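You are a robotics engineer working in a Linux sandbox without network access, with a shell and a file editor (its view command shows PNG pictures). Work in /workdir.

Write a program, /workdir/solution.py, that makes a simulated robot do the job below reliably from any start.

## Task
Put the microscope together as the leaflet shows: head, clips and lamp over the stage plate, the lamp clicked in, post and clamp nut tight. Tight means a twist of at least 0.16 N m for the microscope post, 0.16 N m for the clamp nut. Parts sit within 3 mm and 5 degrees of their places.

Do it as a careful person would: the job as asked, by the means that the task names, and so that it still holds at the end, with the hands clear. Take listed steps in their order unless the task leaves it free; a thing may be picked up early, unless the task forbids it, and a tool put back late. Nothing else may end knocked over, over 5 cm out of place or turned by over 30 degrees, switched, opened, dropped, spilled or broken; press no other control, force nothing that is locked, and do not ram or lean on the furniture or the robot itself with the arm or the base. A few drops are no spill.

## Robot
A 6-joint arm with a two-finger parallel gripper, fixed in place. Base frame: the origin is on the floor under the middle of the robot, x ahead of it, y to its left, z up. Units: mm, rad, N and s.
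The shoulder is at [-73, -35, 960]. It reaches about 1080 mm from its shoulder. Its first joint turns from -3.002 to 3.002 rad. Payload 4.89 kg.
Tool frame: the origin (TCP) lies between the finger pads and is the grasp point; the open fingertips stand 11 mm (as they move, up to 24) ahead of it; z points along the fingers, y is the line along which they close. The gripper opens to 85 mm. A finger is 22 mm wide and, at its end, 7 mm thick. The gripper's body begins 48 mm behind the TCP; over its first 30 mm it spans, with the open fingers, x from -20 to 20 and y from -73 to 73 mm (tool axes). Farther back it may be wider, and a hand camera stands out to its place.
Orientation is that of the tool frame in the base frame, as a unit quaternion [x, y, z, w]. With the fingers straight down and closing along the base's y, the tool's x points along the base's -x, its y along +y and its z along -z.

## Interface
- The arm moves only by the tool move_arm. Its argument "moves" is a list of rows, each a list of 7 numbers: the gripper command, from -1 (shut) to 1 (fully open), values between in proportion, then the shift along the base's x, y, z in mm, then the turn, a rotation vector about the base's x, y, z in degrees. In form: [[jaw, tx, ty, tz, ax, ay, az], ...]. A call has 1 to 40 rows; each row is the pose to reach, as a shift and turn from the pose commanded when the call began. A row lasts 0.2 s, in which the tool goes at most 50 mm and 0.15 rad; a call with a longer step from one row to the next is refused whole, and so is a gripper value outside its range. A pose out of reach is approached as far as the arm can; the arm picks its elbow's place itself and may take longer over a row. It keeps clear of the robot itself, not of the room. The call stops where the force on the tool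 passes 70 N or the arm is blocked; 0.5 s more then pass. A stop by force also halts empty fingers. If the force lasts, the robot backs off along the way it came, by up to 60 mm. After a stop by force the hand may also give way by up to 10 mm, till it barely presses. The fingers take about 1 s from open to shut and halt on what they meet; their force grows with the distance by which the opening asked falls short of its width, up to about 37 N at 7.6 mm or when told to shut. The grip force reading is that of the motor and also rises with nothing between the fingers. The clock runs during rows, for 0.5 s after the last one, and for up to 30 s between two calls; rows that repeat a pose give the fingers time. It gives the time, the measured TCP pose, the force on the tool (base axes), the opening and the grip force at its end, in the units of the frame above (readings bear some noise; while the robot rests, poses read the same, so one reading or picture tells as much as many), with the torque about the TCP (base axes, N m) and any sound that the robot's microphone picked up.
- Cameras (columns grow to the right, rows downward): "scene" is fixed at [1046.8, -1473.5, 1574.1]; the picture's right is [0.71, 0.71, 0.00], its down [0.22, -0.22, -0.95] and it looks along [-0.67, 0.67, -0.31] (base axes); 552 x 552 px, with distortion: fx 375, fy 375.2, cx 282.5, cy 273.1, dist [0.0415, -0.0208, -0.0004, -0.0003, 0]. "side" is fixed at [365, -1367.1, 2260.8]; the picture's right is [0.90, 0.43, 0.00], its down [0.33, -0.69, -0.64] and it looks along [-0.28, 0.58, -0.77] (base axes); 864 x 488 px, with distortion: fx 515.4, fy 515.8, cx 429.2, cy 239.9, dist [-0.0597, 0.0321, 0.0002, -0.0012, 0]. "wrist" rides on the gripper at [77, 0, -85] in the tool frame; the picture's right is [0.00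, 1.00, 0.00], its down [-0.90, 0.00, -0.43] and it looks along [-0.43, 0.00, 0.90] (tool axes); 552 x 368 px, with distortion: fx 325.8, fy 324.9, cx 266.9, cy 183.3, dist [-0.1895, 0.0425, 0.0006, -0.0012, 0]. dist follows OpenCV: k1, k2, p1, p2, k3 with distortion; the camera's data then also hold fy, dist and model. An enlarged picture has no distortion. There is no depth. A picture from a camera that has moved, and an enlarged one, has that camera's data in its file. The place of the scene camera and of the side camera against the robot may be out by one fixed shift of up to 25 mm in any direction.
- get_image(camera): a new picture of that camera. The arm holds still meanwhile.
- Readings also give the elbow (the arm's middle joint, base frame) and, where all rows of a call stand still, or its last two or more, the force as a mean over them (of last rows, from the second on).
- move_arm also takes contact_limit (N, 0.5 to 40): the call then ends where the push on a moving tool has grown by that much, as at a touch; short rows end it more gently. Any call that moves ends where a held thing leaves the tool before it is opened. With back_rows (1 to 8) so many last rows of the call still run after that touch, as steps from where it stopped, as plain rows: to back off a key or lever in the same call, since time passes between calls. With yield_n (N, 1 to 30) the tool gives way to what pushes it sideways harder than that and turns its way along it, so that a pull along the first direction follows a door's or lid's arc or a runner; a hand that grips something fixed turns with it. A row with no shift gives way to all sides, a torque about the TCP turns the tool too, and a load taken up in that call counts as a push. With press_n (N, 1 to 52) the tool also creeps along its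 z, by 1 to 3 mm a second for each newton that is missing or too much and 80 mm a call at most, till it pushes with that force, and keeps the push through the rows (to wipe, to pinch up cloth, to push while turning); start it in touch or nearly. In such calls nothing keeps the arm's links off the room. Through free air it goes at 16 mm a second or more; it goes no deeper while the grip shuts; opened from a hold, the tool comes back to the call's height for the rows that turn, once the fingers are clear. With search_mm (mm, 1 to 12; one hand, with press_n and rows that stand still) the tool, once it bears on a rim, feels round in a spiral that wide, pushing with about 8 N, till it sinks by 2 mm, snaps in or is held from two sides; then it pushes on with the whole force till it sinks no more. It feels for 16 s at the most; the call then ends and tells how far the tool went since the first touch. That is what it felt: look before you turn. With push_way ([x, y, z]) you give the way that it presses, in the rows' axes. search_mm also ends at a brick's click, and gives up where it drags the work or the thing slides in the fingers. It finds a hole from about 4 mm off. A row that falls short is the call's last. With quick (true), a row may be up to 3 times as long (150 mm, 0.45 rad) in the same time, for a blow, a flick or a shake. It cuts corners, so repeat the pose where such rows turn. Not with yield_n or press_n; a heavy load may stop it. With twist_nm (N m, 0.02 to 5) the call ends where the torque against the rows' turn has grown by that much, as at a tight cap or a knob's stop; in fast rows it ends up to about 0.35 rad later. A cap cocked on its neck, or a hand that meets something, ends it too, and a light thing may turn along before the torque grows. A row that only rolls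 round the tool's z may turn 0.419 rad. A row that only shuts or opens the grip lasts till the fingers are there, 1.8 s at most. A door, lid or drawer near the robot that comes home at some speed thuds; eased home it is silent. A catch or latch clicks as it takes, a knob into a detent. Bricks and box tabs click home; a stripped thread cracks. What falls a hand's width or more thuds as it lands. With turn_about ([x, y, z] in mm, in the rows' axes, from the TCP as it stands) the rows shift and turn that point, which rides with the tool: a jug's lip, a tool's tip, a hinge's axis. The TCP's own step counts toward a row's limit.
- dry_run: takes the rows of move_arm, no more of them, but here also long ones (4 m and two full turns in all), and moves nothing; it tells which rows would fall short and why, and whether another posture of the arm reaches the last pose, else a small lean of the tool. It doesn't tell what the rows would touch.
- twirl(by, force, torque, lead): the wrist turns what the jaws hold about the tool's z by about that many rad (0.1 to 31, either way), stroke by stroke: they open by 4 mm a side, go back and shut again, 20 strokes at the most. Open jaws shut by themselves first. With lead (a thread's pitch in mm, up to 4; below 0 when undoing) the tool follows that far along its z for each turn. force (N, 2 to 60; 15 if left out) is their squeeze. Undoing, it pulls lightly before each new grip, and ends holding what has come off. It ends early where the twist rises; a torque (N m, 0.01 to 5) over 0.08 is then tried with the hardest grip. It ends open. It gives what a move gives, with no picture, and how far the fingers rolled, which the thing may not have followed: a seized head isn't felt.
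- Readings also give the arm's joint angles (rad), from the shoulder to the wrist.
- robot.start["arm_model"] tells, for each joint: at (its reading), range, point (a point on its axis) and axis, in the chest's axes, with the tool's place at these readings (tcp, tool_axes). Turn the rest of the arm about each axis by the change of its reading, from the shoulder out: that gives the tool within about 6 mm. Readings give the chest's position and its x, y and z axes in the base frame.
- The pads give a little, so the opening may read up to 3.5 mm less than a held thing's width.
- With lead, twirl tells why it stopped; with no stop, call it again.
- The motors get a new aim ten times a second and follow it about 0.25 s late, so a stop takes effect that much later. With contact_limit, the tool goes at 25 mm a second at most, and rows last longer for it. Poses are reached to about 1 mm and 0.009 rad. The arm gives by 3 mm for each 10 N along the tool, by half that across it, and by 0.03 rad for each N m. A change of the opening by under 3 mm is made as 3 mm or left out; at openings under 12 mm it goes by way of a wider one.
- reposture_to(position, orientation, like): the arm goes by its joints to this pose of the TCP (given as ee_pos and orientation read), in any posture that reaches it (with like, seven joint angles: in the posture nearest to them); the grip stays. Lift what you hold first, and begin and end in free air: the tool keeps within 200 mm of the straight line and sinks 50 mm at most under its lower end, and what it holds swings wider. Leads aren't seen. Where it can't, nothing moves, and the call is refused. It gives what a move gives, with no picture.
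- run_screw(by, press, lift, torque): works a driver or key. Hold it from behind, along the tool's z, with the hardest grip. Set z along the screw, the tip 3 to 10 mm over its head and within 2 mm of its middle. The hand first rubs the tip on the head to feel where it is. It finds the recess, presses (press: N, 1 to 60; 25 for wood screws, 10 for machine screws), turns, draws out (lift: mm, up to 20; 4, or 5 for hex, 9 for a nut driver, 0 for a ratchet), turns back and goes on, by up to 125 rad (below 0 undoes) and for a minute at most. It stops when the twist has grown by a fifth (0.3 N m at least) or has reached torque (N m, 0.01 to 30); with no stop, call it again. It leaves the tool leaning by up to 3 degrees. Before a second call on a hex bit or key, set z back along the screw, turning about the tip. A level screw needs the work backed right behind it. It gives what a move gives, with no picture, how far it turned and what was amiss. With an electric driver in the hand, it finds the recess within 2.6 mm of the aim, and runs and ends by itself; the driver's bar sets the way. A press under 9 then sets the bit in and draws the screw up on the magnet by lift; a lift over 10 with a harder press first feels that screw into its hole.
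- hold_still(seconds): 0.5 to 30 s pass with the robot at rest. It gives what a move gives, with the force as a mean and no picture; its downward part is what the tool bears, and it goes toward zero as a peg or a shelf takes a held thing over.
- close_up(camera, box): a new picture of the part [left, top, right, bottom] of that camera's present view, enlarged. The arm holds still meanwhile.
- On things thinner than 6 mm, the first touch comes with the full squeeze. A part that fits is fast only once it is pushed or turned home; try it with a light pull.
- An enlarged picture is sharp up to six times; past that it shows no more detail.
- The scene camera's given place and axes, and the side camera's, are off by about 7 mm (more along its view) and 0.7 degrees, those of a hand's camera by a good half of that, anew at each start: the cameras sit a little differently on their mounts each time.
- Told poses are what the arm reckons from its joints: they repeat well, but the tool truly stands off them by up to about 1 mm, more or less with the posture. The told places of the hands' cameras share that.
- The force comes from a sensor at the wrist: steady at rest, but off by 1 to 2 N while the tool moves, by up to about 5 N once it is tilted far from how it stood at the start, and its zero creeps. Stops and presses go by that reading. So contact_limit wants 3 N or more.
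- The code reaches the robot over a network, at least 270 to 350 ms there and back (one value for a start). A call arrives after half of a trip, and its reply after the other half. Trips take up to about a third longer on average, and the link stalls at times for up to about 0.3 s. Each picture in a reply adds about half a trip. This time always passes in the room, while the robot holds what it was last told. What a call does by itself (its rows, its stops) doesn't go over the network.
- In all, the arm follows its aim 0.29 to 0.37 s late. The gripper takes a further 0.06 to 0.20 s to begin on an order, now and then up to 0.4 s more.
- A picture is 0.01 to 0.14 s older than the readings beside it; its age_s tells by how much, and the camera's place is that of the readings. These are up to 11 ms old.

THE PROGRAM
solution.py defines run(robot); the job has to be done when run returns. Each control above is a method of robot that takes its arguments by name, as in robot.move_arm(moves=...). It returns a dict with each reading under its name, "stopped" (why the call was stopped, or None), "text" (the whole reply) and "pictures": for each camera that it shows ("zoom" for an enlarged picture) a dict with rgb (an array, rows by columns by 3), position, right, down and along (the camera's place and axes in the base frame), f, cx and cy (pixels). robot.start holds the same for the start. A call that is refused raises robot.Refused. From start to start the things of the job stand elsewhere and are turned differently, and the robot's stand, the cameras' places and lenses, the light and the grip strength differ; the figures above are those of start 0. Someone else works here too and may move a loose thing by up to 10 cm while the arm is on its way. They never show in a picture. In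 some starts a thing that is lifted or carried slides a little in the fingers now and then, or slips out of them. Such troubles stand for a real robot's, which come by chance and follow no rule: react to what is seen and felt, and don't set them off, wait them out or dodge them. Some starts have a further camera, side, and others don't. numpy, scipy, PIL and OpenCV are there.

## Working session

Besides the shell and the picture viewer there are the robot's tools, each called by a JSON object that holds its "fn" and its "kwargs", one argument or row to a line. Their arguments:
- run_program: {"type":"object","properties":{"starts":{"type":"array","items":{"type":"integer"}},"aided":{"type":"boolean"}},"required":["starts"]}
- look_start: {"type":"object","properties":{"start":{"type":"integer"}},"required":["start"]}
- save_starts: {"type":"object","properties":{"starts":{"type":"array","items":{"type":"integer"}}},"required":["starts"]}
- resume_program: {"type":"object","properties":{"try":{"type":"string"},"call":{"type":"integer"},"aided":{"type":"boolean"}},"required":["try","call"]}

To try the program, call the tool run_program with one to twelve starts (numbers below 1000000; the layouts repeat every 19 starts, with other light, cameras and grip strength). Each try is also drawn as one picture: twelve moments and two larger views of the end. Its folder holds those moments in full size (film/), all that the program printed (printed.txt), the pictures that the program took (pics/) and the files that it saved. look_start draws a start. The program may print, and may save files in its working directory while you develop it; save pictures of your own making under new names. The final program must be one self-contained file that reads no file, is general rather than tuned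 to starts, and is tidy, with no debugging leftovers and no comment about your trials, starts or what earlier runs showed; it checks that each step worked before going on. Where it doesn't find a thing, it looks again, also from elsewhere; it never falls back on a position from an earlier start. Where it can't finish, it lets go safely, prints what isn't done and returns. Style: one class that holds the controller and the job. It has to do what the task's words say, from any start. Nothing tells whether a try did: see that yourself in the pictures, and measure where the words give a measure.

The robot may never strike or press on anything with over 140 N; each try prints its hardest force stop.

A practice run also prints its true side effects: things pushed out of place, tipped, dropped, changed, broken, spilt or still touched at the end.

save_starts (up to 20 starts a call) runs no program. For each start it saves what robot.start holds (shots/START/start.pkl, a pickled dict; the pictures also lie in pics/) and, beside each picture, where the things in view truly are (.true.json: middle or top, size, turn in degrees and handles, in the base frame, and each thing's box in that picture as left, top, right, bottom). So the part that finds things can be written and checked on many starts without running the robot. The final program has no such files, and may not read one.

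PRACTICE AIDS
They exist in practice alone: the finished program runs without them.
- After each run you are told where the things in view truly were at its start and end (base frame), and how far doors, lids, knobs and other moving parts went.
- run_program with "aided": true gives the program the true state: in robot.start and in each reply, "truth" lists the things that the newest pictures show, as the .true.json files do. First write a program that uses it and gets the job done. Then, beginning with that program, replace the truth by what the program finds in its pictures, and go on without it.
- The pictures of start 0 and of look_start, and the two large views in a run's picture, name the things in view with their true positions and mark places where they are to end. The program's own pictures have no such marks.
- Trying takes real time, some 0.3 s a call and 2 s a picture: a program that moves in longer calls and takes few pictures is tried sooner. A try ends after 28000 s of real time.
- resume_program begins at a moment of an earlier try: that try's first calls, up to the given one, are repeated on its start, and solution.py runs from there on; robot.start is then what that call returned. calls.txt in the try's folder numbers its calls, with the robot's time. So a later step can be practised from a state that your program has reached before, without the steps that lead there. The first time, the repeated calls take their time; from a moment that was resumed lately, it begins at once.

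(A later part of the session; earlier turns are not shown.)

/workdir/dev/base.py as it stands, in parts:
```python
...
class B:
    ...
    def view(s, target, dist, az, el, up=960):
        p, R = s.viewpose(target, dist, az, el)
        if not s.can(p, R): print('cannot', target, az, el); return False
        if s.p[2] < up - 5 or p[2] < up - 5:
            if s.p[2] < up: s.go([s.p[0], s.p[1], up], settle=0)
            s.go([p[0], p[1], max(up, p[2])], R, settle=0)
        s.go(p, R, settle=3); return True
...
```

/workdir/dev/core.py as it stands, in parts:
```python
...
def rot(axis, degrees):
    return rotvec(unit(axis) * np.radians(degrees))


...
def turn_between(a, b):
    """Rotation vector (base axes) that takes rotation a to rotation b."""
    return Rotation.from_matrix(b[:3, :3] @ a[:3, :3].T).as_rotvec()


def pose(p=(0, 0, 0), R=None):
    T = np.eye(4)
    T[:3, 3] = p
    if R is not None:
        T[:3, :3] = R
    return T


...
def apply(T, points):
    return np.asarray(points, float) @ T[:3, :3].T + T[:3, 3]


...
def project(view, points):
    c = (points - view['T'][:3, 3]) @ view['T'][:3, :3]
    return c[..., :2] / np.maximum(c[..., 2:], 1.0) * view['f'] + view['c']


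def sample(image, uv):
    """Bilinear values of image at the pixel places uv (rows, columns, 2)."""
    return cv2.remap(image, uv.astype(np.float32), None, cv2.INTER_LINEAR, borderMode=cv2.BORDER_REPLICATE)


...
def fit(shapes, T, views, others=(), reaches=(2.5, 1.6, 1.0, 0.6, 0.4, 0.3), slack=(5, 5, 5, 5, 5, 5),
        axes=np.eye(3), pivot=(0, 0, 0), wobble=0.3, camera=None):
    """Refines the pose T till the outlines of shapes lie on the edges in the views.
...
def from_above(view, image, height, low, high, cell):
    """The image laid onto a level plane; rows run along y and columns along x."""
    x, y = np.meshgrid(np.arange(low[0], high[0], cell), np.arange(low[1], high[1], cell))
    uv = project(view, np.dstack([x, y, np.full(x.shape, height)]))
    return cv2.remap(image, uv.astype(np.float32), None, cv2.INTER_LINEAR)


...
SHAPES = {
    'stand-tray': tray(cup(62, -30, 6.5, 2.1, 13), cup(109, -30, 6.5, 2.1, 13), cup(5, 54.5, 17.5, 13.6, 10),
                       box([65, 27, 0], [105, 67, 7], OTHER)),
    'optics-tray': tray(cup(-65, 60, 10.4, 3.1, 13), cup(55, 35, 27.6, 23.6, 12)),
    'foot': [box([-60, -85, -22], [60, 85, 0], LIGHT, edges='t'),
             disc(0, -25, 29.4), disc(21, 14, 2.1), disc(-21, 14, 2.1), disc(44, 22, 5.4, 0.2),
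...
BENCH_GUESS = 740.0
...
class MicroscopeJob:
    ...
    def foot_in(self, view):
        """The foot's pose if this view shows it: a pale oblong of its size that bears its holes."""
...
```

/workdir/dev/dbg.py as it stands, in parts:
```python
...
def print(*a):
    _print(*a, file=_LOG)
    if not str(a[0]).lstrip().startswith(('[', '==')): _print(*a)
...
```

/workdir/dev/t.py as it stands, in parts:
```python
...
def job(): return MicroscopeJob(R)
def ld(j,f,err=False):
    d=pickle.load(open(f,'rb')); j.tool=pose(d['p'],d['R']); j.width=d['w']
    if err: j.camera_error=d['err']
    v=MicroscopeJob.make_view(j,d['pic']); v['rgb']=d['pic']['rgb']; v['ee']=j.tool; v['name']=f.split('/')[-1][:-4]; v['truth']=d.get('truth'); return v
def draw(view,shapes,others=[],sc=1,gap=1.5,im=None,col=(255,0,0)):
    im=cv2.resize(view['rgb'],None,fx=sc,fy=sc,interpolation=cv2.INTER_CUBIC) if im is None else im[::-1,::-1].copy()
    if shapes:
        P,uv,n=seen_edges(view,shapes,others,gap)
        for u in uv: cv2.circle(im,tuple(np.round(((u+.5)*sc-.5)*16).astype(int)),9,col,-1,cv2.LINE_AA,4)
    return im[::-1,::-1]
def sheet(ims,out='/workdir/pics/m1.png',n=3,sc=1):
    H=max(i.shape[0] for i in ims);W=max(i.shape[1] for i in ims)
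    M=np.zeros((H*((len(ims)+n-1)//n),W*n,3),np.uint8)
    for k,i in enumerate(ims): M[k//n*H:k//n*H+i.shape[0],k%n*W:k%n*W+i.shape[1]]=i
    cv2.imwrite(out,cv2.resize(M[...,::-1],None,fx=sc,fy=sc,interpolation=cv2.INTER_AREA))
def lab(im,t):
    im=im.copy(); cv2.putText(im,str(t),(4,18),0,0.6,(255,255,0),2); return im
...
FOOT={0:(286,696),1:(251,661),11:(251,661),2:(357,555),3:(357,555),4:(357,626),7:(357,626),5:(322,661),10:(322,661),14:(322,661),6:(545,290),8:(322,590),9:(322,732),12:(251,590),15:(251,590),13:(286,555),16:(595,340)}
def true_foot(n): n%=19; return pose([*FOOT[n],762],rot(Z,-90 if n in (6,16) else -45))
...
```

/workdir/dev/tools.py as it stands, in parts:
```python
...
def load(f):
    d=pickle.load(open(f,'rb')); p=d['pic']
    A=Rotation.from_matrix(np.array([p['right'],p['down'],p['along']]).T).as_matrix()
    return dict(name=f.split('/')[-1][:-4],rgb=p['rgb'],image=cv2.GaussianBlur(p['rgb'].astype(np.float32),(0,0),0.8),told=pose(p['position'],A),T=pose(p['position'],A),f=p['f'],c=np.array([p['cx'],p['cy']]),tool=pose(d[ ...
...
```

View /workdir/pics/m1.png

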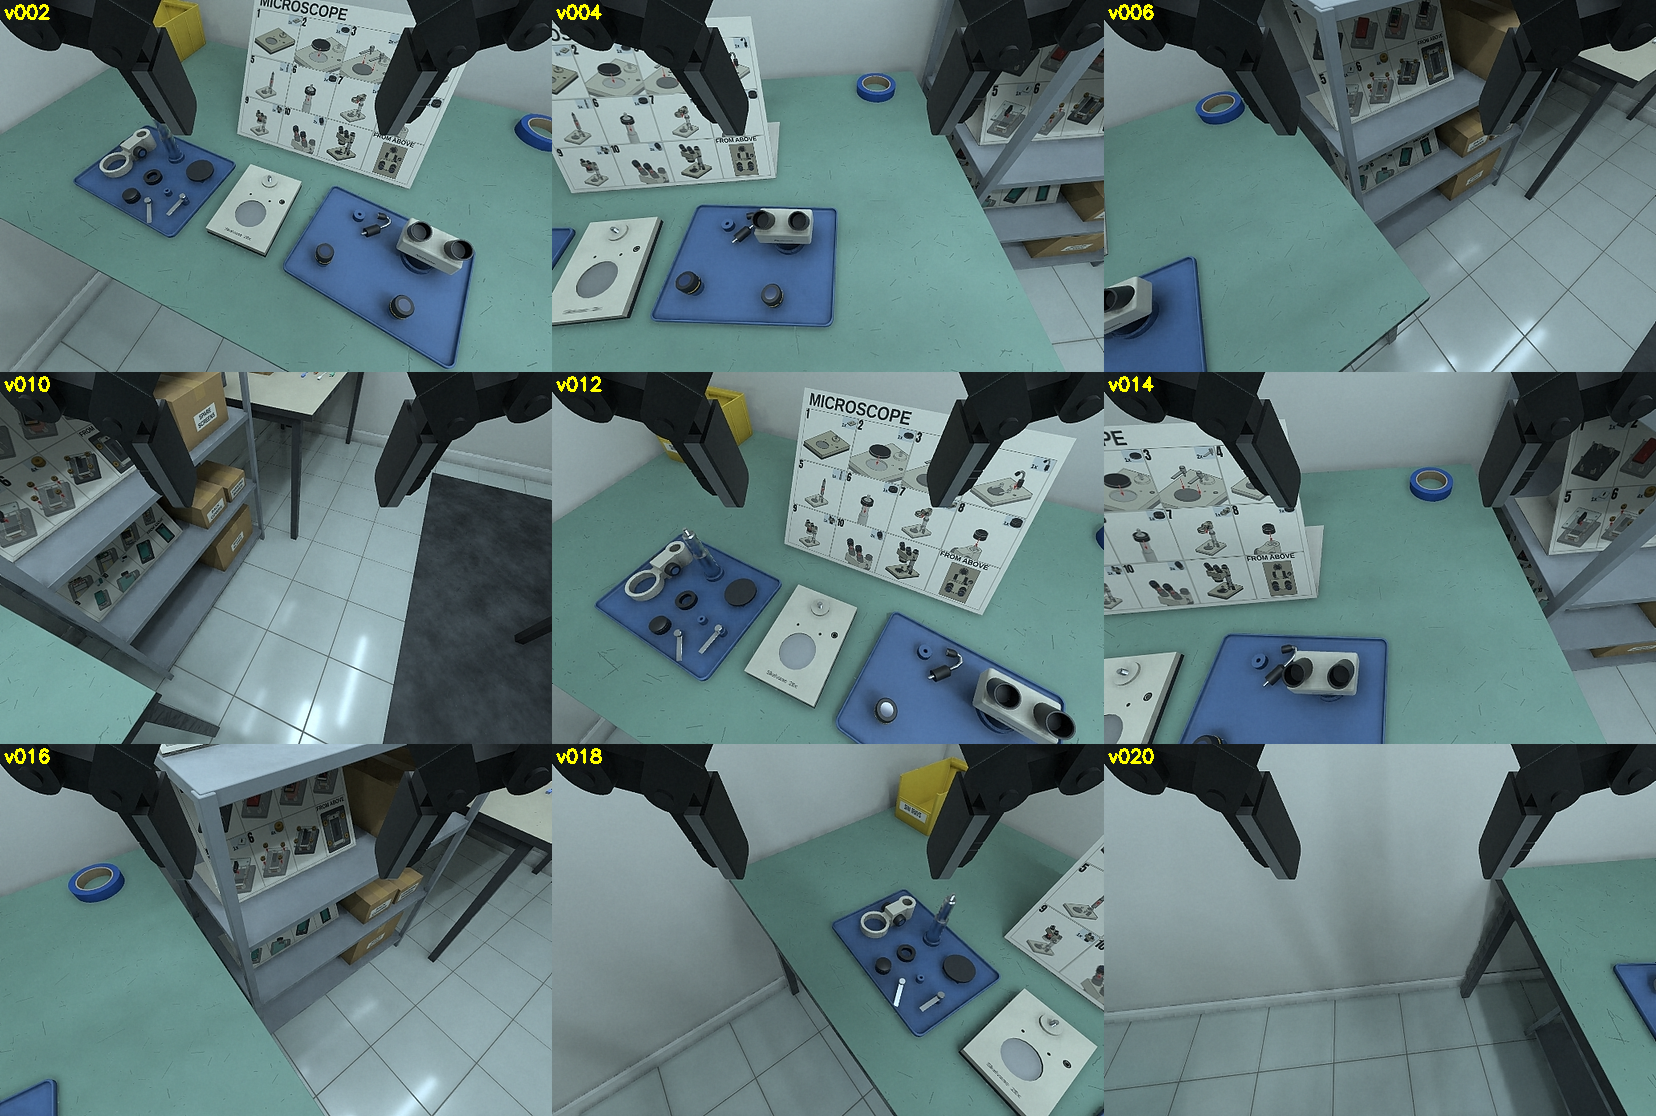

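```bash
cd /workdir/dev; cat > a30.py <<'EOF'
from t import *
import re
j=job()
seen=set()
for d in sorted(glob.glob('/workdir/runs/0[23]*_start*'))[::-1]:
    n=int(d.split('start')[-1])
    fs=sorted(glob.glob(d+'/v00[24].pkl'))
    if n in seen or not fs: continue
    seen.add(n)
    v=ld(j,fs[0]); F={17:pose([286,697,762],rot(Z,-45)),18:pose([286,626,762],rot(Z,-45))}.get(n%19); F=true_foot(n) if F is None else F
    P=apply(F,[[[40,-50,0],[-40,-50,0],[-35,40,0],[0,25,0],[35,50,0]]])
    c=np.median(sample(v['image'],project(v,P))[0],axis=0)
    B=apply(F,[[[40,-150,-22],[-40,-150,-22],[0,-130,-22]]])
    b=np.median(sample(v['image'],project(v,B))[0],axis=0)
    br=np.percentile(v['image'].sum(axis=2),98)
    first=[l for l in open(d+'/log.txt') if l.startswith('== ')][:1]
    print(n, 'foot R/G %.2f B/G %.2f br %.2f | bench R/G %.2f B/G %.2f br %.2f'%(c[0]/c[1],c[2]/c[1],c.sum()/br,b[0]/b[1],b[2]/b[1],b.sum()/br), j.foot_in(v) is not None, first[0][:12] if first else '')
EOF
python a30.py
```

```text
91 foot R/G 1.04 B/G 0.89 br 0.93 | bench R/G 0.83 B/G 0.87 br 0.65 True == [30] t=65
85 foot R/G 1.05 B/G 0.89 br 1.04 | bench R/G 0.83 B/G 0.87 br 0.69 True == [30] t=63
80 foot R/G 1.02 B/G 0.89 br 1.05 | bench R/G 0.82 B/G 0.88 br 0.76 True == [30] t=64
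77 foot R/G 0.90 B/G 0.97 br 0.98 | bench R/G 0.70 B/G 0.95 br 0.65 False 
76 foot R/G 1.04 B/G 0.90 br 1.04 | bench R/G 0.83 B/G 0.88 br 0.68 True == [30] t=63
75 foot R/G 1.05 B/G 0.88 br 1.02 | bench R/G 0.84 B/G 0.87 br 0.68 True == [30] t=66
74 foot R/G 1.07 B/G 0.87 br 1.12 | bench R/G 0.85 B/G 0.87 br 0.81 False == [48] t=96
71 foot R/G 1.03 B/G 0.89 br 1.02 | bench R/G 0.83 B/G 0.89 br 0.72 True == [30] t=62
70 foot R/G 1.05 B/G 0.89 br 1.03 | bench R/G 0.85 B/G 0.88 br 0.68 True == [30] t=68
69 foot R/G 1.03 B/G 0.90 br 0.99 | bench R/G 0.81 B/G 0.88 br 0.64 True == [30] t=68
68 foot R/G 1.10 B/G 0.89 br 1.07 | bench R/G 0.87 B/G 0.87 br 0.74 True == [30] t=66
67 foot R/G 1.01 B/G 0.92 br 1.04 | bench R/G 0.81 B/G 0.90 br 0.82 False == [32] t=66
65 foot R/G 1.06 B/G 0.88 br 0.98 | bench R/G 0.83 B/G 0.87 br 0.64 True == [30] t=65
64 foot R/G 1.05 B/G 0.86 br 0.98 | bench R/G 0.83 B/G 0.85 br 0.68 True == [30] t=65
63 foot R/G 1.07 B/G 0.88 br 0.97 | bench R/G 0.97 B/G 0.87 br 0.83 False == [36] t=79
62 foot R/G 1.05 B/G 0.88 br 1.01 | bench R/G 0.84 B/G 0.88 br 0.68 True == [30] t=64
60 foot R/G 1.04 B/G 0.87 br 0.98 | bench R/G 0.82 B/G 0.85 br 0.63 True == [30] t=69
59 foot R/G 1.08 B/G 0.89 br 0.96 | bench R/G 0.86 B/G 0.88 br 0.62 True == [30] t=67
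73 foot R/G 1.04 B/G 0.87 br 0.99 | bench R/G 1.02 B/G 0.86 br 0.68 True == [30] t=66
72 foot R/G 1.06 B/G 0.89 br 1.06 | bench R/G 0.85 B/G 0.88 br 0.78 False == [32] t=73
66 foot R/G 1.01 B/G 0.90 br 1.07 | bench R/G 0.80 B/G 0.89 br 0.71 True == [30] t=63
61 foot R/G 1.04 B/G 0.88 br 1.01 | bench R/G 0.83 B/G 0.87 br 0.71 True == [30] t=67
58 foot R/G 1.02 B/G 0.90 br 1.10 | bench R/G 0.80 B/G 0.89 br 0.79 False == [32] t=67
57 foot R/G 1.04 B/G 0.88 br 0.99 | bench R/G 0.83 B/G 0.87 br 0.69 True == [30] t=63
54 foot R/G 1.01 B/G 0.91 br 0.95 | bench R/G 0.80 B/G 0.89 br 0.67 True == [30] t=63
53 foot R/G 1.03 B/G 0.92 br 0.96 | bench R/G 0.82 B/G 0.91 br 0.66 True == [30] t=66
47 foot R/G 1.03 B/G 0.90 br 1.03 | bench R/G 0.81 B/G 0.88 br 0.68 True == [30] t=65
43 foot R/G 1.03 B/G 0.88 br 1.01 | bench R/G 0.82 B/G 0.87 br 0.69 True == [30] t=66
39 foot R/G 1.00 B/G 0.88 br 1.01 | bench R/G 0.84 B/G 0.86 br 0.68 True == [30] t=64
38 foot R/G 0.98 B/G 0.93 br 1.09 | bench R/G 0.77 B/G 0.93 br 0.77 True == [30] t=64
```

```bash
cd /workdir/dev; ls /workdir/runs/035_start74/ | grep "^v0[0-3]" | tr '\n' ' '; head -8 /workdir/runs/035_start74/log.txt | cut -c1-150; python - <<'EOF'
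from t import *
j=job(); ims=[]
for f in ['035_start74/v002','035_start74/v004','035_start67/v002','035_start67/v004','031_start63/v002','031_start63/v004','031_start63/v006','031_start63/v008','026_start72/v002']:
    try: v=ld(j,'/workdir/runs/'+f+'.pkl')
    except Exception as e: continue
    ims.append(lab(draw(v,None),f))
sheet(ims)
EOF
```

```text
v002.pkl v004.pkl v006.pkl v008.pkl v010.pkl v012.pkl v014.pkl v016.pkl v018.pkl v020.pkl v022.pkl v024.pkl v026.pkl v028.pkl v030.pkl v032.pkl v034.pkl v036.pkl v038.pkl [48] survey head 0.64  at [501.  492.9 795.7] tilt 0
[48] survey arm 0.49  at [ 59.8 926.4 763.9] tilt 0
[48] survey plate 0.81  at [200.2 830.9 754.4] tilt 0
[48] survey post 0.67  at [153.8 897.  810.8] tilt 0
[48] survey eyepiece 1 0.73  at [334.9 492.8 766. ] tilt 0
[48] survey eyepiece 2 0.67  at [415.3 502.2 766.4] tilt 0
[48] survey ring 0.60  at [102.3 850.2 750.5] tilt 0
[48] survey nut 0.64  at [ 59.6 811.9 753.8] tilt 0
```

View /workdir/pics/m1.png

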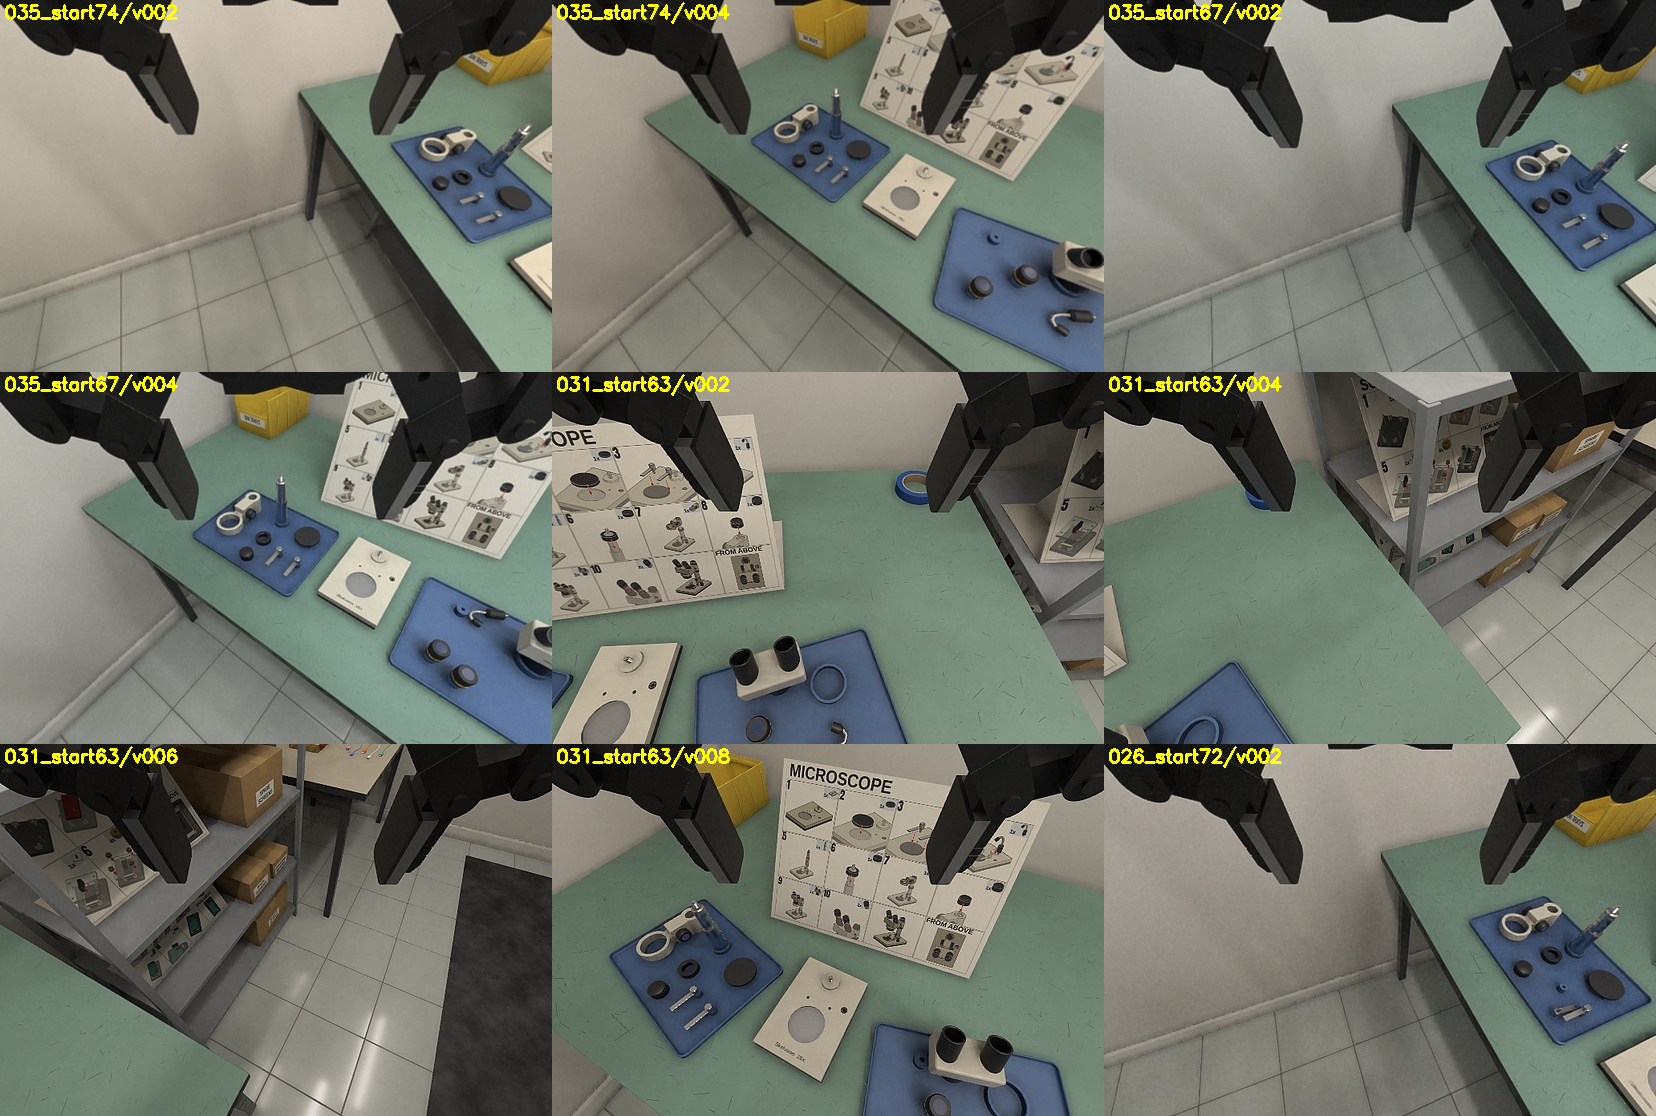

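```bash
cd /workdir/dev; cat > a31.py <<'EOF'
from t import *
import re
j=job()
FOOT[17]=(286,697); FOOT[18]=(286,626)
def cands(view):
    image = view['image']; bright = image.sum(axis=2); out=[]
    for warmth in (0.96, 0.88, 0.8, 1.04):
        pale = (image[..., 0] > warmth * image[..., 1]) & (bright > 0.55 * np.percentile(bright, 98))
        low, cell = view['T'][:2, 3] - 700, 2.0
        plan = from_above(view, pale.astype(np.uint8), BENCH_GUESS + 22, low, low + 1400, cell)
        plan = cv2.morphologyEx(plan, cv2.MORPH_OPEN, np.ones((5, 5), np.uint8))
        for contour in cv2.findContours(plan, cv2.RETR_EXTERNAL, cv2.CHAIN_APPROX_SIMPLE)[0]:
            centre, size, angle = cv2.minAreaRect(contour)
            short, long = sorted(np.array(size) * cell)
            if not (100 < short < 155 and 140 < long < 210): continue
            middle = np.r_[low + np.array(centre) * cell, BENCH_GUESS + 22]
            for flip, scale in itertools.product((0, 180), (1.0, 172 / long)):
                eye = view['T'][:3, 3]
                T = pose(eye + (middle - eye) * scale, rot(Z, angle + flip + 90 * (size[0] > size[1])))
                T, s1 = fit(SHAPES['foot'], T, [view], reaches=(12, 8, 5, 3, 2, 1), slack=(20, 20, 20, 1, 1, 10))[:2]
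                s2 = fit(SHAPES['foot'][1:], T, [view], reaches=(1,), slack=[0.1] * 6)[1]
                out.append((s1*s2,s1,s2,warmth,T))
    return out
seen=set()
for d in sorted(glob.glob('/workdir/runs/0[23]*_start*'))[::-1]:
    n=int(d.split('start')[-1])
    fs=sorted(glob.glob(d+'/v0[0-5][0-9].pkl'))
    if n in seen or not fs: continue
    seen.add(n); F=true_foot(n); txt=''
    for f in fs:
        if 'foot' in pickle.load(open(f,'rb'))['things']: break
        c=cands(ld(j,f))
        good=[x for x in c if np.linalg.norm((x[4]-F)[:3,3])<60 and abs(np.degrees(turn_between(x[4],F))[2])<15]
        bad=[x for x in c if not any(x is g for g in good)]
        g=max(good,key=lambda x:x[0]) if good else None
        txt+=' | '+(('%.2f(%.2f %.2f)'%g[:3]) if g else '-')+' bad %.2f'%max([0]+[x[0] for x in bad])
    print(n,txt[:330])
EOF
python a31.py
```

```text
91  | 0.88(0.96 0.91) bad 0.05
85  | 0.92(0.97 0.95) bad 0.11
80  | 0.91(0.97 0.94) bad 0.14
77  | 0.90(0.97 0.93) bad 0.13 | 0.94(0.98 0.96) bad 0.10 | - bad 0.00 | - bad 0.17 | 0.94(0.98 0.96) bad 0.11 | - bad 0.00 | - bad 0.00 | 0.93(0.98 0.95) bad 0.13 | - bad 0.00 | - bad 0.00 | 0.90(0.97 0.93) bad 0.13 | 0.93(0.98 0.95) bad 0.07 | - bad 0.06 | 0.89(0.96 0.93) bad 0.12 | - bad 0.00 | - bad 0.00 | 0.85(0.95 0.90) bad 0
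76  | 0.87(0.96 0.91) bad 0.07
75  | 0.88(0.96 0.91) bad 0.11
74  | - bad 0.00 | 0.91(0.97 0.94) bad 0.08
71  | 0.92(0.97 0.94) bad 0.14
70  | 0.82(0.94 0.88) bad 0.10
69  | 0.86(0.95 0.90) bad 0.08
68  | 0.89(0.96 0.93) bad 0.14
67  | - bad 0.00 | 0.91(0.97 0.94) bad 0.11
65  | 0.85(0.95 0.89) bad 0.08
64  | 0.95(0.98 0.97) bad 0.78
63  | - bad 0.00 | - bad 0.00 | - bad 0.16 | 0.90(0.97 0.93) bad 0.07
62  | 0.91(0.97 0.93) bad 0.09
60  | 0.83(0.94 0.88) bad 0.27
59  | 0.85(0.95 0.90) bad 0.08
73  | 0.89(0.96 0.93) bad 0.11
72  | - bad 0.00 | 0.86(0.95 0.90) bad 0.12
66  | 0.93(0.98 0.95) bad 0.10
61  | 0.90(0.97 0.93) bad 0.12
58  | - bad 0.02 | 0.84(0.94 0.89) bad 0.08
57  | 0.96(0.99 0.97) bad 0.11
54  | 0.83(0.94 0.88) bad 0.09
53  | 0.77(0.93 0.84) bad 0.07
47  | 0.86(0.95 0.91) bad 0.08
43  | 0.88(0.95 0.92) bad 0.09
39  | 0.85(0.95 0.89) bad 0.15
38  | 0.91(0.97 0.94) bad 0.13
```

{"fn": "save_starts", "kwargs": {
  "starts": [100,101,102,103,104,105,106,107,108,109,110,111,112,113,114,115,116,117,118,119]
}}

```text
shots/100: start.pkl, pics/000_scene.true.json, pics/000_wrist.true.json, pics/000_side.true.json
shots/101: start.pkl, pics/000_scene.true.json, pics/000_wrist.true.json, pics/000_side.true.json
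shots/102: start.pkl, pics/000_scene.true.json, pics/000_wrist.true.json, pics/000_side.true.json
shots/103: start.pkl, pics/000_scene.true.json, pics/000_wrist.true.json, pics/000_side.true.json
shots/104: start.pkl, pics/000_scene.true.json, pics/000_wrist.true.json, pics/000_side.true.json
shots/105: start.pkl, pics/000_scene.true.json, pics/000_wrist.true.json, pics/000_side.true.json
shots/106: start.pkl, pics/000_scene.true.json, pics/000_wrist.true.json, pics/000_side.true.json
shots/107: start.pkl, pics/000_scene.true.json, pics/000_wrist.true.json, pics/000_side.true.json
shots/108: start.pkl, pics/000_scene.true.json, pics/000_wrist.true.json, pics/000_side.true.json
shots/109: start.pkl, pics/000_scene.true.json, pics/000_wrist.true.json, pics/000_side.true.json
shots/110: start.pkl, pics/000_scene.true.json, pics/000_wrist.true.json, pics/000_side.true.json
shots/111: start.pkl, pics/000_scene.true.json, pics/000_wrist.true.json, pics/000_side.true.json
shots/112: start.pkl, pics/000_scene.true.json, pics/000_wrist.true.json, pics/000_side.true.json
shots/113: start.pkl, pics/000_scene.true.json, pics/000_wrist.true.json, pics/000_side.true.json
shots/114: start.pkl, pics/000_scene.true.json, pics/000_wrist.true.json, pics/000_side.true.json
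shots/115: start.pkl, pics/000_scene.true.json, pics/000_wrist.true.json, pics/000_side.true.json
shots/116: start.pkl, pics/000_scene.true.json, pics/000_wrist.true.json, pics/000_side.true.json
shots/117: start.pkl, pics/000_scene.true.json, pics/000_wrist.true.json, pics/000_side.true.json
shots/118: start.pkl, pics/000_scene.true.json, pics/000_wrist.true.json, pics/000_side.true.json
shots/119: start.pkl, pics/000_scene.true.json, pics/000_wrist.true.json, pics/000_side.true.json
```

```bash
cd /workdir/dev; cat > a32.py <<'EOF'
exec(open('a31.py').read().split('seen=set()')[0])
d='/workdir/runs/035_start74'
F=true_foot(74)
for f in sorted(glob.glob(d+'/v0[0-4][0-9].pkl')):
    D=pickle.load(open(f,'rb')); print(f[-8:], (D['things']['foot']-F)[:3,3] if 'foot' in D['things'] else None, D['err'][:3,3])
v=ld(j,d+'/v004.pkl')
for c in cands(v): print('%.2f %.2f %.2f %.2f'%c[:4], (c[4]-F)[:3,3], np.degrees(turn_between(F,c[4])))
F=true_foot(64)
v=ld(j,'/workdir/runs/031_start64/v002.pkl')
for c in cands(v): print('%.2f %.2f %.2f %.2f'%c[:4], (c[4]-F)[:3,3], np.degrees(turn_between(F,c[4])))
EOF
python a32.py; sed -n '/^def fit/,/^def sweep/p' geo.py
```

```text
v002.pkl None [0. 0. 0.]
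v004.pkl None [0. 0. 0.]
v006.pkl [-1.04  6.14 -4.15] [0. 0. 0.]
v008.pkl [-1.04  6.14 -4.15] [0. 0. 0.]
v010.pkl [-1.04  6.14 -4.15] [0. 0. 0.]
v012.pkl [-1.04  6.14 -4.15] [0. 0. 0.]
v014.pkl [-1.04  6.14 -4.15] [0. 0. 0.]
v016.pkl [-1.04  6.14 -4.15] [0. 0. 0.]
v018.pkl [-1.04  6.14 -4.15] [0. 0. 0.]
v020.pkl [ 0.33 -0.69 -9.07] [0. 0. 0.]
v022.pkl [-0.13  4.78 -3.02] [0. 0. 0.]
v024.pkl [-0.13  4.78 -3.02] [0. 0. 0.]
v026.pkl [-0.13  4.78 -3.02] [0. 0. 0.]
v028.pkl [-0.13  4.78 -3.02] [0. 0. 0.]
v030.pkl [-0.13  4.78 -3.02] [0. 0. 0.]
v032.pkl [-0.13  4.78 -3.02] [0. 0. 0.]
v034.pkl [-0.13  4.78 -3.02] [0. 0. 0.]
v036.pkl [ 0.4  -0.59 -0.18] [-2.12 -4.   -8.56]
v038.pkl [ 0.4  -0.59 -0.18] [-2.12 -4.   -8.56]
v040.pkl [ 0.4  -0.59 -0.18] [-2.12 -4.   -8.56]
v042.pkl [ 0.4  -0.59 -0.18] [-2.12 -4.   -8.56]
v044.pkl [ 0.4  -0.59 -0.18] [-2.12 -4.   -8.56]
v046.pkl [ 0.4  -0.59 -0.18] [-2.12 -4.   -8.56]
v048.pkl [ 0.4  -0.59 -0.18] [-2.12 -4.   -8.56]
0.08 0.57 0.14 0.96 [-1.23  5.88 -3.86] [ -0.17   0.13 179.78]
0.07 0.58 0.12 0.96 [-1.24  5.86 -3.84] [ -0.17   0.14 179.78]
0.90 0.97 0.93 0.96 [-1.03  6.16 -4.18] [-0.06 -0.07 -0.16]
0.90 0.97 0.93 0.96 [-1.04  6.14 -4.15] [-0.07 -0.07 -0.17]
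0.08 0.58 0.14 0.88 [-1.2   5.91 -3.91] [ -0.15   0.1  179.79]
0.08 0.58 0.13 0.88 [-1.31  5.75 -3.66] [ -0.18   0.19 179.78]
0.90 0.97 0.93 0.88 [-1.03  6.17 -4.19] [-0.06 -0.07 -0.16]
0.90 0.97 0.93 0.88 [-1.12  6.02 -3.97] [-0.1  -0.07 -0.17]
0.07 0.57 0.12 1.04 [-1.24  5.86 -3.84] [ -0.19   0.14 179.78]
0.08 0.58 0.14 1.04 [-1.14  5.99 -4.06] [ -0.16   0.05 179.79]
0.91 0.97 0.94 1.04 [-1.04  6.15 -4.17] [-0.07 -0.07 -0.17]
0.91 0.97 0.94 1.04 [-0.98  6.24 -4.3 ] [-0.04 -0.06 -0.17]
0.08 0.58 0.14 0.96 [ 0.43 -3.66  7.38] [  0.76  -0.17 179.91]
0.07 0.58 0.13 0.96 [ 0.45 -3.79  7.52] [  0.75  -0.12 179.92]
0.95 0.98 0.97 0.96 [ 0.44 -3.46  7.25] [ 0.1   0.47 -0.05]
0.95 0.98 0.97 0.96 [ 0.45 -3.55  7.36] [ 0.08  0.47 -0.05]
0.08 0.58 0.14 0.88 [ 0.43 -3.68  7.4 ] [  0.76  -0.16 179.91]
0.07 0.58 0.13 0.88 [ 0.46 -3.88  7.63] [  0.76  -0.09 179.93]
0.95 0.98 0.97 0.88 [ 0.44 -3.44  7.23] [ 0.1   0.47 -0.05]
0.95 0.98 0.97 0.88 [ 0.46 -3.64  7.46] [ 0.06  0.46 -0.04]
0.16 0.55 0.29 1.04 [275.63 135.79  -3.28] [ -0.07   0.03 107.64]
0.78 0.89 0.88 1.04 [324.27 236.58 -80.11] [ -0.12  -0.08 107.74]
0.16 0.57 0.28 1.04 [281.79 140.56  -9.24] [ -0.15   0.1  -71.94]
0.21 0.73 0.29 1.04 [323.44 232.67 -77.38] [ -0.1    0.04 -71.72]
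0.08 0.58 0.14 1.04 [ 0.44 -3.7   7.42] [  0.75  -0.16 179.91]
0.08 0.58 0.14 1.04 [ 0.42 -3.56  7.26] [  0.75  -0.21 179.9 ]
0.95 0.98 0.97 1.04 [ 0.44 -3.48  7.27] [ 0.1   0.47 -0.05]
0.95 0.98 0.97 1.04 [ 0.42 -3.33  7.09] [ 0.13  0.47 -0.06]
def fit(shapes, T, views, others=(), reaches=(2.5, 1.6, 1.0, 0.6, 0.4, 0.3), slack=(5, 5, 5, 5, 5, 5),
        axes=np.eye(3), pivot=(0, 0, 0), wobble=0.3, camera=None):
    """Refines the pose T till the outlines of shapes lie on the edges in the views.

    slack is how far T may be off, in mm along and degrees about axes; wobble how far each view's
    place may be. With camera (the mount's error so far) that is refined too. Returns the pose,
    the share of the outline that found an edge, the mount's error, and each view's own shift."""
    prior = np.r_[slack[:3], np.radians(slack[3:]), [10, 10, 15], np.radians([1, 1, 1]), [wobble] * 3 * len(views)]
    prior = 1 / prior ** 2
    total, support = np.zeros(len(prior)), 0.0
    for reach in reaches:
        centre, rows, offsets, weights, scales = apply(T, pivot), [], [], [], []
        for i, view in enumerate(views):
            at = view['T'] if camera is None else view['told'] @ camera
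            view = dict(view, T=pose(total[12 + 3 * i:15 + 3 * i]) @ at)
            px = view['f'] / np.linalg.norm(centre - at[:3, 3])
            hidden = list(others) + view.get('hand', [])
            points, uv, normal = seen_edges(view, placed(shapes, T), hidden, max(0.7, 3 / px))
            if len(points) < 5:
                continue
            offset, strength = edge_offsets(view, uv, normal, max(1.6, reach * px))
            c = apply(inv(view['T']), points)
            slope = np.c_[normal, -np.sum(normal * c[:, :2], axis=1) / c[:, 2]] * view['f'] / c[:, 2:]
            world = slope @ at[:3, :3].T
            row = np.zeros((len(points), len(prior)))
            row[:, :6] = np.c_[world @ axes, np.cross(points - centre, world) @ axes]
            if camera is not None:
                row[:, 6:12] = -np.c_[slope, np.cross(c, slope)]
            row[:, 12 + 3 * i:15 + 3 * i] = -world
            rows.append(row)
            offsets.append(offset)
            weights.append(np.clip((strength - 1.2) / 4, 0, 1))
            scales.append(np.tile([max(0.6, 0.4 * reach * px), max(1.0, 0.25 * px)], (len(points), 1)))
        if not rows:
            return T, 0.0, camera, total[12:].reshape(-1, 3)
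        J, offset, weight, scale = np.vstack(rows), np.concatenate(offsets), np.concatenate(weights), np.vstack(scales)
        step = np.zeros(len(prior))
        for _ in range(6):
            w = weight / (1 + ((offset - J @ step) / scale[:, 0]) ** 2) ** 2 / scale[:, 0] ** 2 / 3
            step = np.linalg.solve((J.T * w) @ J + np.diag(prior), (J.T * w) @ offset - prior * total)
        total += step
        support = float(np.mean(weight * (np.abs(offset - J @ step) < scale[:, 1])))
        T = pose(centre + axes @ step[:3], rotvec(axes @ step[3:6])) @ pose(-centre) @ T
        if camera is not None:
            camera = camera @ pose(step[6:9], rotvec(step[9:12]))
    return T, support, camera, total[12:].reshape(-1, 3)


def from_above(view, image, height, low, high, cell):
    """The image laid onto a level plane; rows run along y and columns along x."""
    x, y = np.meshgrid(np.arange(low[0], high[0], cell), np.arange(low[1], high[1], cell))
    uv = project(view, np.dstack([x, y, np.full(x.shape, height)]))
    return cv2.remap(image, uv.astype(np.float32), None, cv2.INTER_LINEAR)


def probes(shapes, count=50):
    """Three groups of (x, y, z, colour) rows: points on top of, all over and just beside the shapes."""
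    cloud, eye = surface(shapes), 1e4 * Z
    x, y = np.meshgrid(*(np.arange(cloud[:, i].min() - 6, cloud[:, i].max() + 6) for i in (0, 1)))
    share, colour = (a.reshape(x.shape) for a in cast(shapes, eye, np.c_[x.ravel(), y.ravel(), 0 * x.ravel()]))
    distance, nearest = ndimage.distance_transform_edt(colour < 0, return_indices=True)
    plain = DARK if np.all(colour <= DARK) else CHROME
    table = np.dstack([x, y, 1e4 * (1 - share[tuple(nearest)]), np.where(colour < 0, plain, colour)])
    top, beside = table[ndimage.binary_erosion(colour > OTHER)], table[(distance > 3) & (distance < 5)]
    matt = [s for s in shapes if s['colour'] in (DARK, LIGHT)]
    body = np.pad(surface(matt), ((0, 0), (0, 1)), constant_values=OTHER) if matt else top
    return [rows[np.random.default_rng(0).permutation(len(rows))[:count]] for rows in (top, body, beside)]


def sweep(views, shapes, rests, area, size, cell=2.0):
```

```bash
cd /workdir/dev; cat > a33.py <<'EOF'
from t import *
j=job()
FOOT[17]=(286,697); FOOT[18]=(286,626)
seen=set()
for d in sorted(glob.glob('/workdir/runs/0[23]*_start*'))[::-1]:
    n=int(d.split('start')[-1])
    fs=[f for f in sorted(glob.glob(d+'/v0[0-3][0-9].pkl')) if 'foot' in pickle.load(open(f,'rb'))['things']][:7]
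    if n in seen or len(fs)<7: continue
    seen.add(n); F=true_foot(n); txt=''
    T0=pickle.load(open(fs[0],'rb'))['things']['foot']; j.camera_error=pose()
    vs=[ld(j,f) for f in fs]
    for reaches in [(12, 8, 5, 3, 2, 1.2, 0.8, 0.5, 0.3, 0.3),(16,12,12,8,8,5,5,3,3,2,2,1.2,0.8,0.5,0.3,0.3)]:
        T,s,cam,_=fit(SHAPES['foot'],T0,vs,reaches=reaches,slack=(20,20,20,.01,.01,5),camera=pose())
        txt+=' | %.2f %s cam %s'%(s,np.round((T-F)[:3,3],1),np.round(cam[:3,3],1))
    print(n,txt)
EOF
python a33.py
```

```text
91  | 0.97 [ 0.1 -0.2 -0.5] cam [0.6 2.5 2.4] | 0.97 [ 0.1 -0.2 -0.5] cam [0.6 2.5 2.4]
85  | 0.97 [-1.  -0.  -0.8] cam [-0.6 -5.2  2.8] | 0.97 [-1.  -0.  -0.8] cam [-0.6 -5.2  2.8]
80  | 0.98 [ 0.1 -0.2 -0.6] cam [-4.5  2.4 -2.6] | 0.98 [ 0.1 -0.2 -0.6] cam [-4.5  2.4 -2.6]
76  | 0.96 [ 1.2 -0.1 -0.2] cam [4.4 0.9 4.2] | 0.96 [ 1.2 -0.1 -0.2] cam [4.4 0.9 4.2]
75  | 0.97 [ 0.3 -0.3  0. ] cam [ 4.5 -1.1 -6.3] | 0.97 [ 0.3 -0.3  0. ] cam [ 4.5 -1.1 -6.3]
74  | 0.78 [ 0.3 -0.7 -9.1] cam [-0.3 -9.5 -1.1] | 0.97 [ 0.4 -0.6  0. ] cam [-2.2 -3.7 -8.7]
71  | 0.97 [-0.3  0.1 -0.3] cam [-3.3 -1.2 -1.1] | 0.97 [-0.3  0.1 -0.3] cam [-3.3 -1.2 -1.1]
70  | 0.97 [-0.3  0.6  0.1] cam [-3.1 -0.1 -3. ] | 0.97 [-0.3  0.6  0.1] cam [-3.1 -0.1 -3. ]
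69  | 0.97 [ 0.1  0.1 -0.1] cam [3.3 0.5 7.4] | 0.97 [ 0.1  0.1 -0.1] cam [3.3 0.5 7.4]
68  | 0.97 [ 0.2  0.1 -0.6] cam [-1.2 -1.9 -4. ] | 0.97 [ 0.2  0.1 -0.6] cam [-1.2 -1.9 -4. ]
67  | 0.97 [-0.5  0.2  0.8] cam [-1.4  2.  -6.5] | 0.97 [-0.5  0.2  0.8] cam [-1.4  2.  -6.5]
65  | 0.98 [-0.1  0.8 -0. ] cam [-1.4 -4.9 -2. ] | 0.98 [-0.1  0.8 -0. ] cam [-1.4 -4.9 -2. ]
64  | 0.97 [ 0.2 -0.5 -0.6] cam [ 3.2 -3.6  5. ] | 0.97 [ 0.2 -0.5 -0.6] cam [ 3.2 -3.6  5. ]
63  | 0.98 [-0.  -0.3 -0.8] cam [-1.8 -0.  -0.2] | 0.98 [-0.  -0.3 -0.8] cam [-1.8 -0.  -0.2]
62  | 0.97 [-0.2 -1.   0.6] cam [-2.3  0.1 -4.5] | 0.97 [-0.2 -1.   0.6] cam [-2.3  0.1 -4.5]
60  | 0.96 [ 0.  -0.   0.1] cam [ 1.1 -0.5 -2. ] | 0.96 [ 0.  -0.   0.1] cam [ 1.  -0.5 -2. ]
59  | 0.97 [-0.2 -0.1  0.1] cam [ 2.1  0.8 -8.5] | 0.97 [-0.2 -0.1  0.1] cam [ 2.1  0.8 -8.5]
73  | 0.97 [-0.4  0.   0.1] cam [-4.7 -1.5  2.3] | 0.97 [-0.4  0.   0.1] cam [-4.7 -1.5  2.3]
72  | 0.97 [ 0.1  0.4 -0.2] cam [-1.1 -0.7 -4. ] | 0.97 [ 0.1  0.4 -0.2] cam [-1.1 -0.7 -4. ]
66  | 0.98 [ 0.4 -0.1 -0.5] cam [-0.3  4.9 -3.5] | 0.98 [ 0.4 -0.1 -0.5] cam [-0.3  4.9 -3.5]
61  | 0.96 [ 0.3 -0.6  0.2] cam [ 1.8 -0.8  4. ] | 0.96 [ 0.3 -0.6  0.3] cam [ 1.7 -0.8  3.9]
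58  | 0.94 [ 0.3 -0.   0.1] cam [-4.1 -0.3  2.9] | 0.94 [ 0.3 -0.   0.1] cam [-4.1 -0.3  2.9]
57  | 0.98 [1.1 0.8 1.3] cam [-1.8  5.6  0.9] | 0.98 [1.1 0.8 1.3] cam [-1.8  5.6  0.9]
54  | 0.97 [-0.5  0.1 -0.4] cam [0.2 5.  3. ] | 0.97 [-0.5  0.1 -0.4] cam [0.2 5.  3. ]
53  | 0.93 [ 0.3  1.  -0.3] cam [-3.9 -2.1  3.1] | 0.93 [ 0.3  1.  -0.3] cam [-3.9 -2.1  3.1]
47  | 0.97 [-0.6  0.1  0.2] cam [ 2.8 -0.   1.7] | 0.97 [-0.6  0.1  0.2] cam [ 2.8 -0.   1.7]
43  | 0.98 [-0.4  0.5 -0.7] cam [0.  2.7 0.9] | 0.98 [-0.4  0.5 -0.7] cam [0.  2.7 0.9]
39  | 0.96 [-0.8 -0.4  0.5] cam [ 2.   1.  -9.7] | 0.96 [-0.8 -0.4  0.5] cam [ 2.   1.  -9.7]
38  | 0.97 [ 0.1  1.2 -0.7] cam [ 5.  -0.8  3.2] | 0.97 [ 0.1  1.2 -0.7] cam [ 5.  -0.8  3.2]
```

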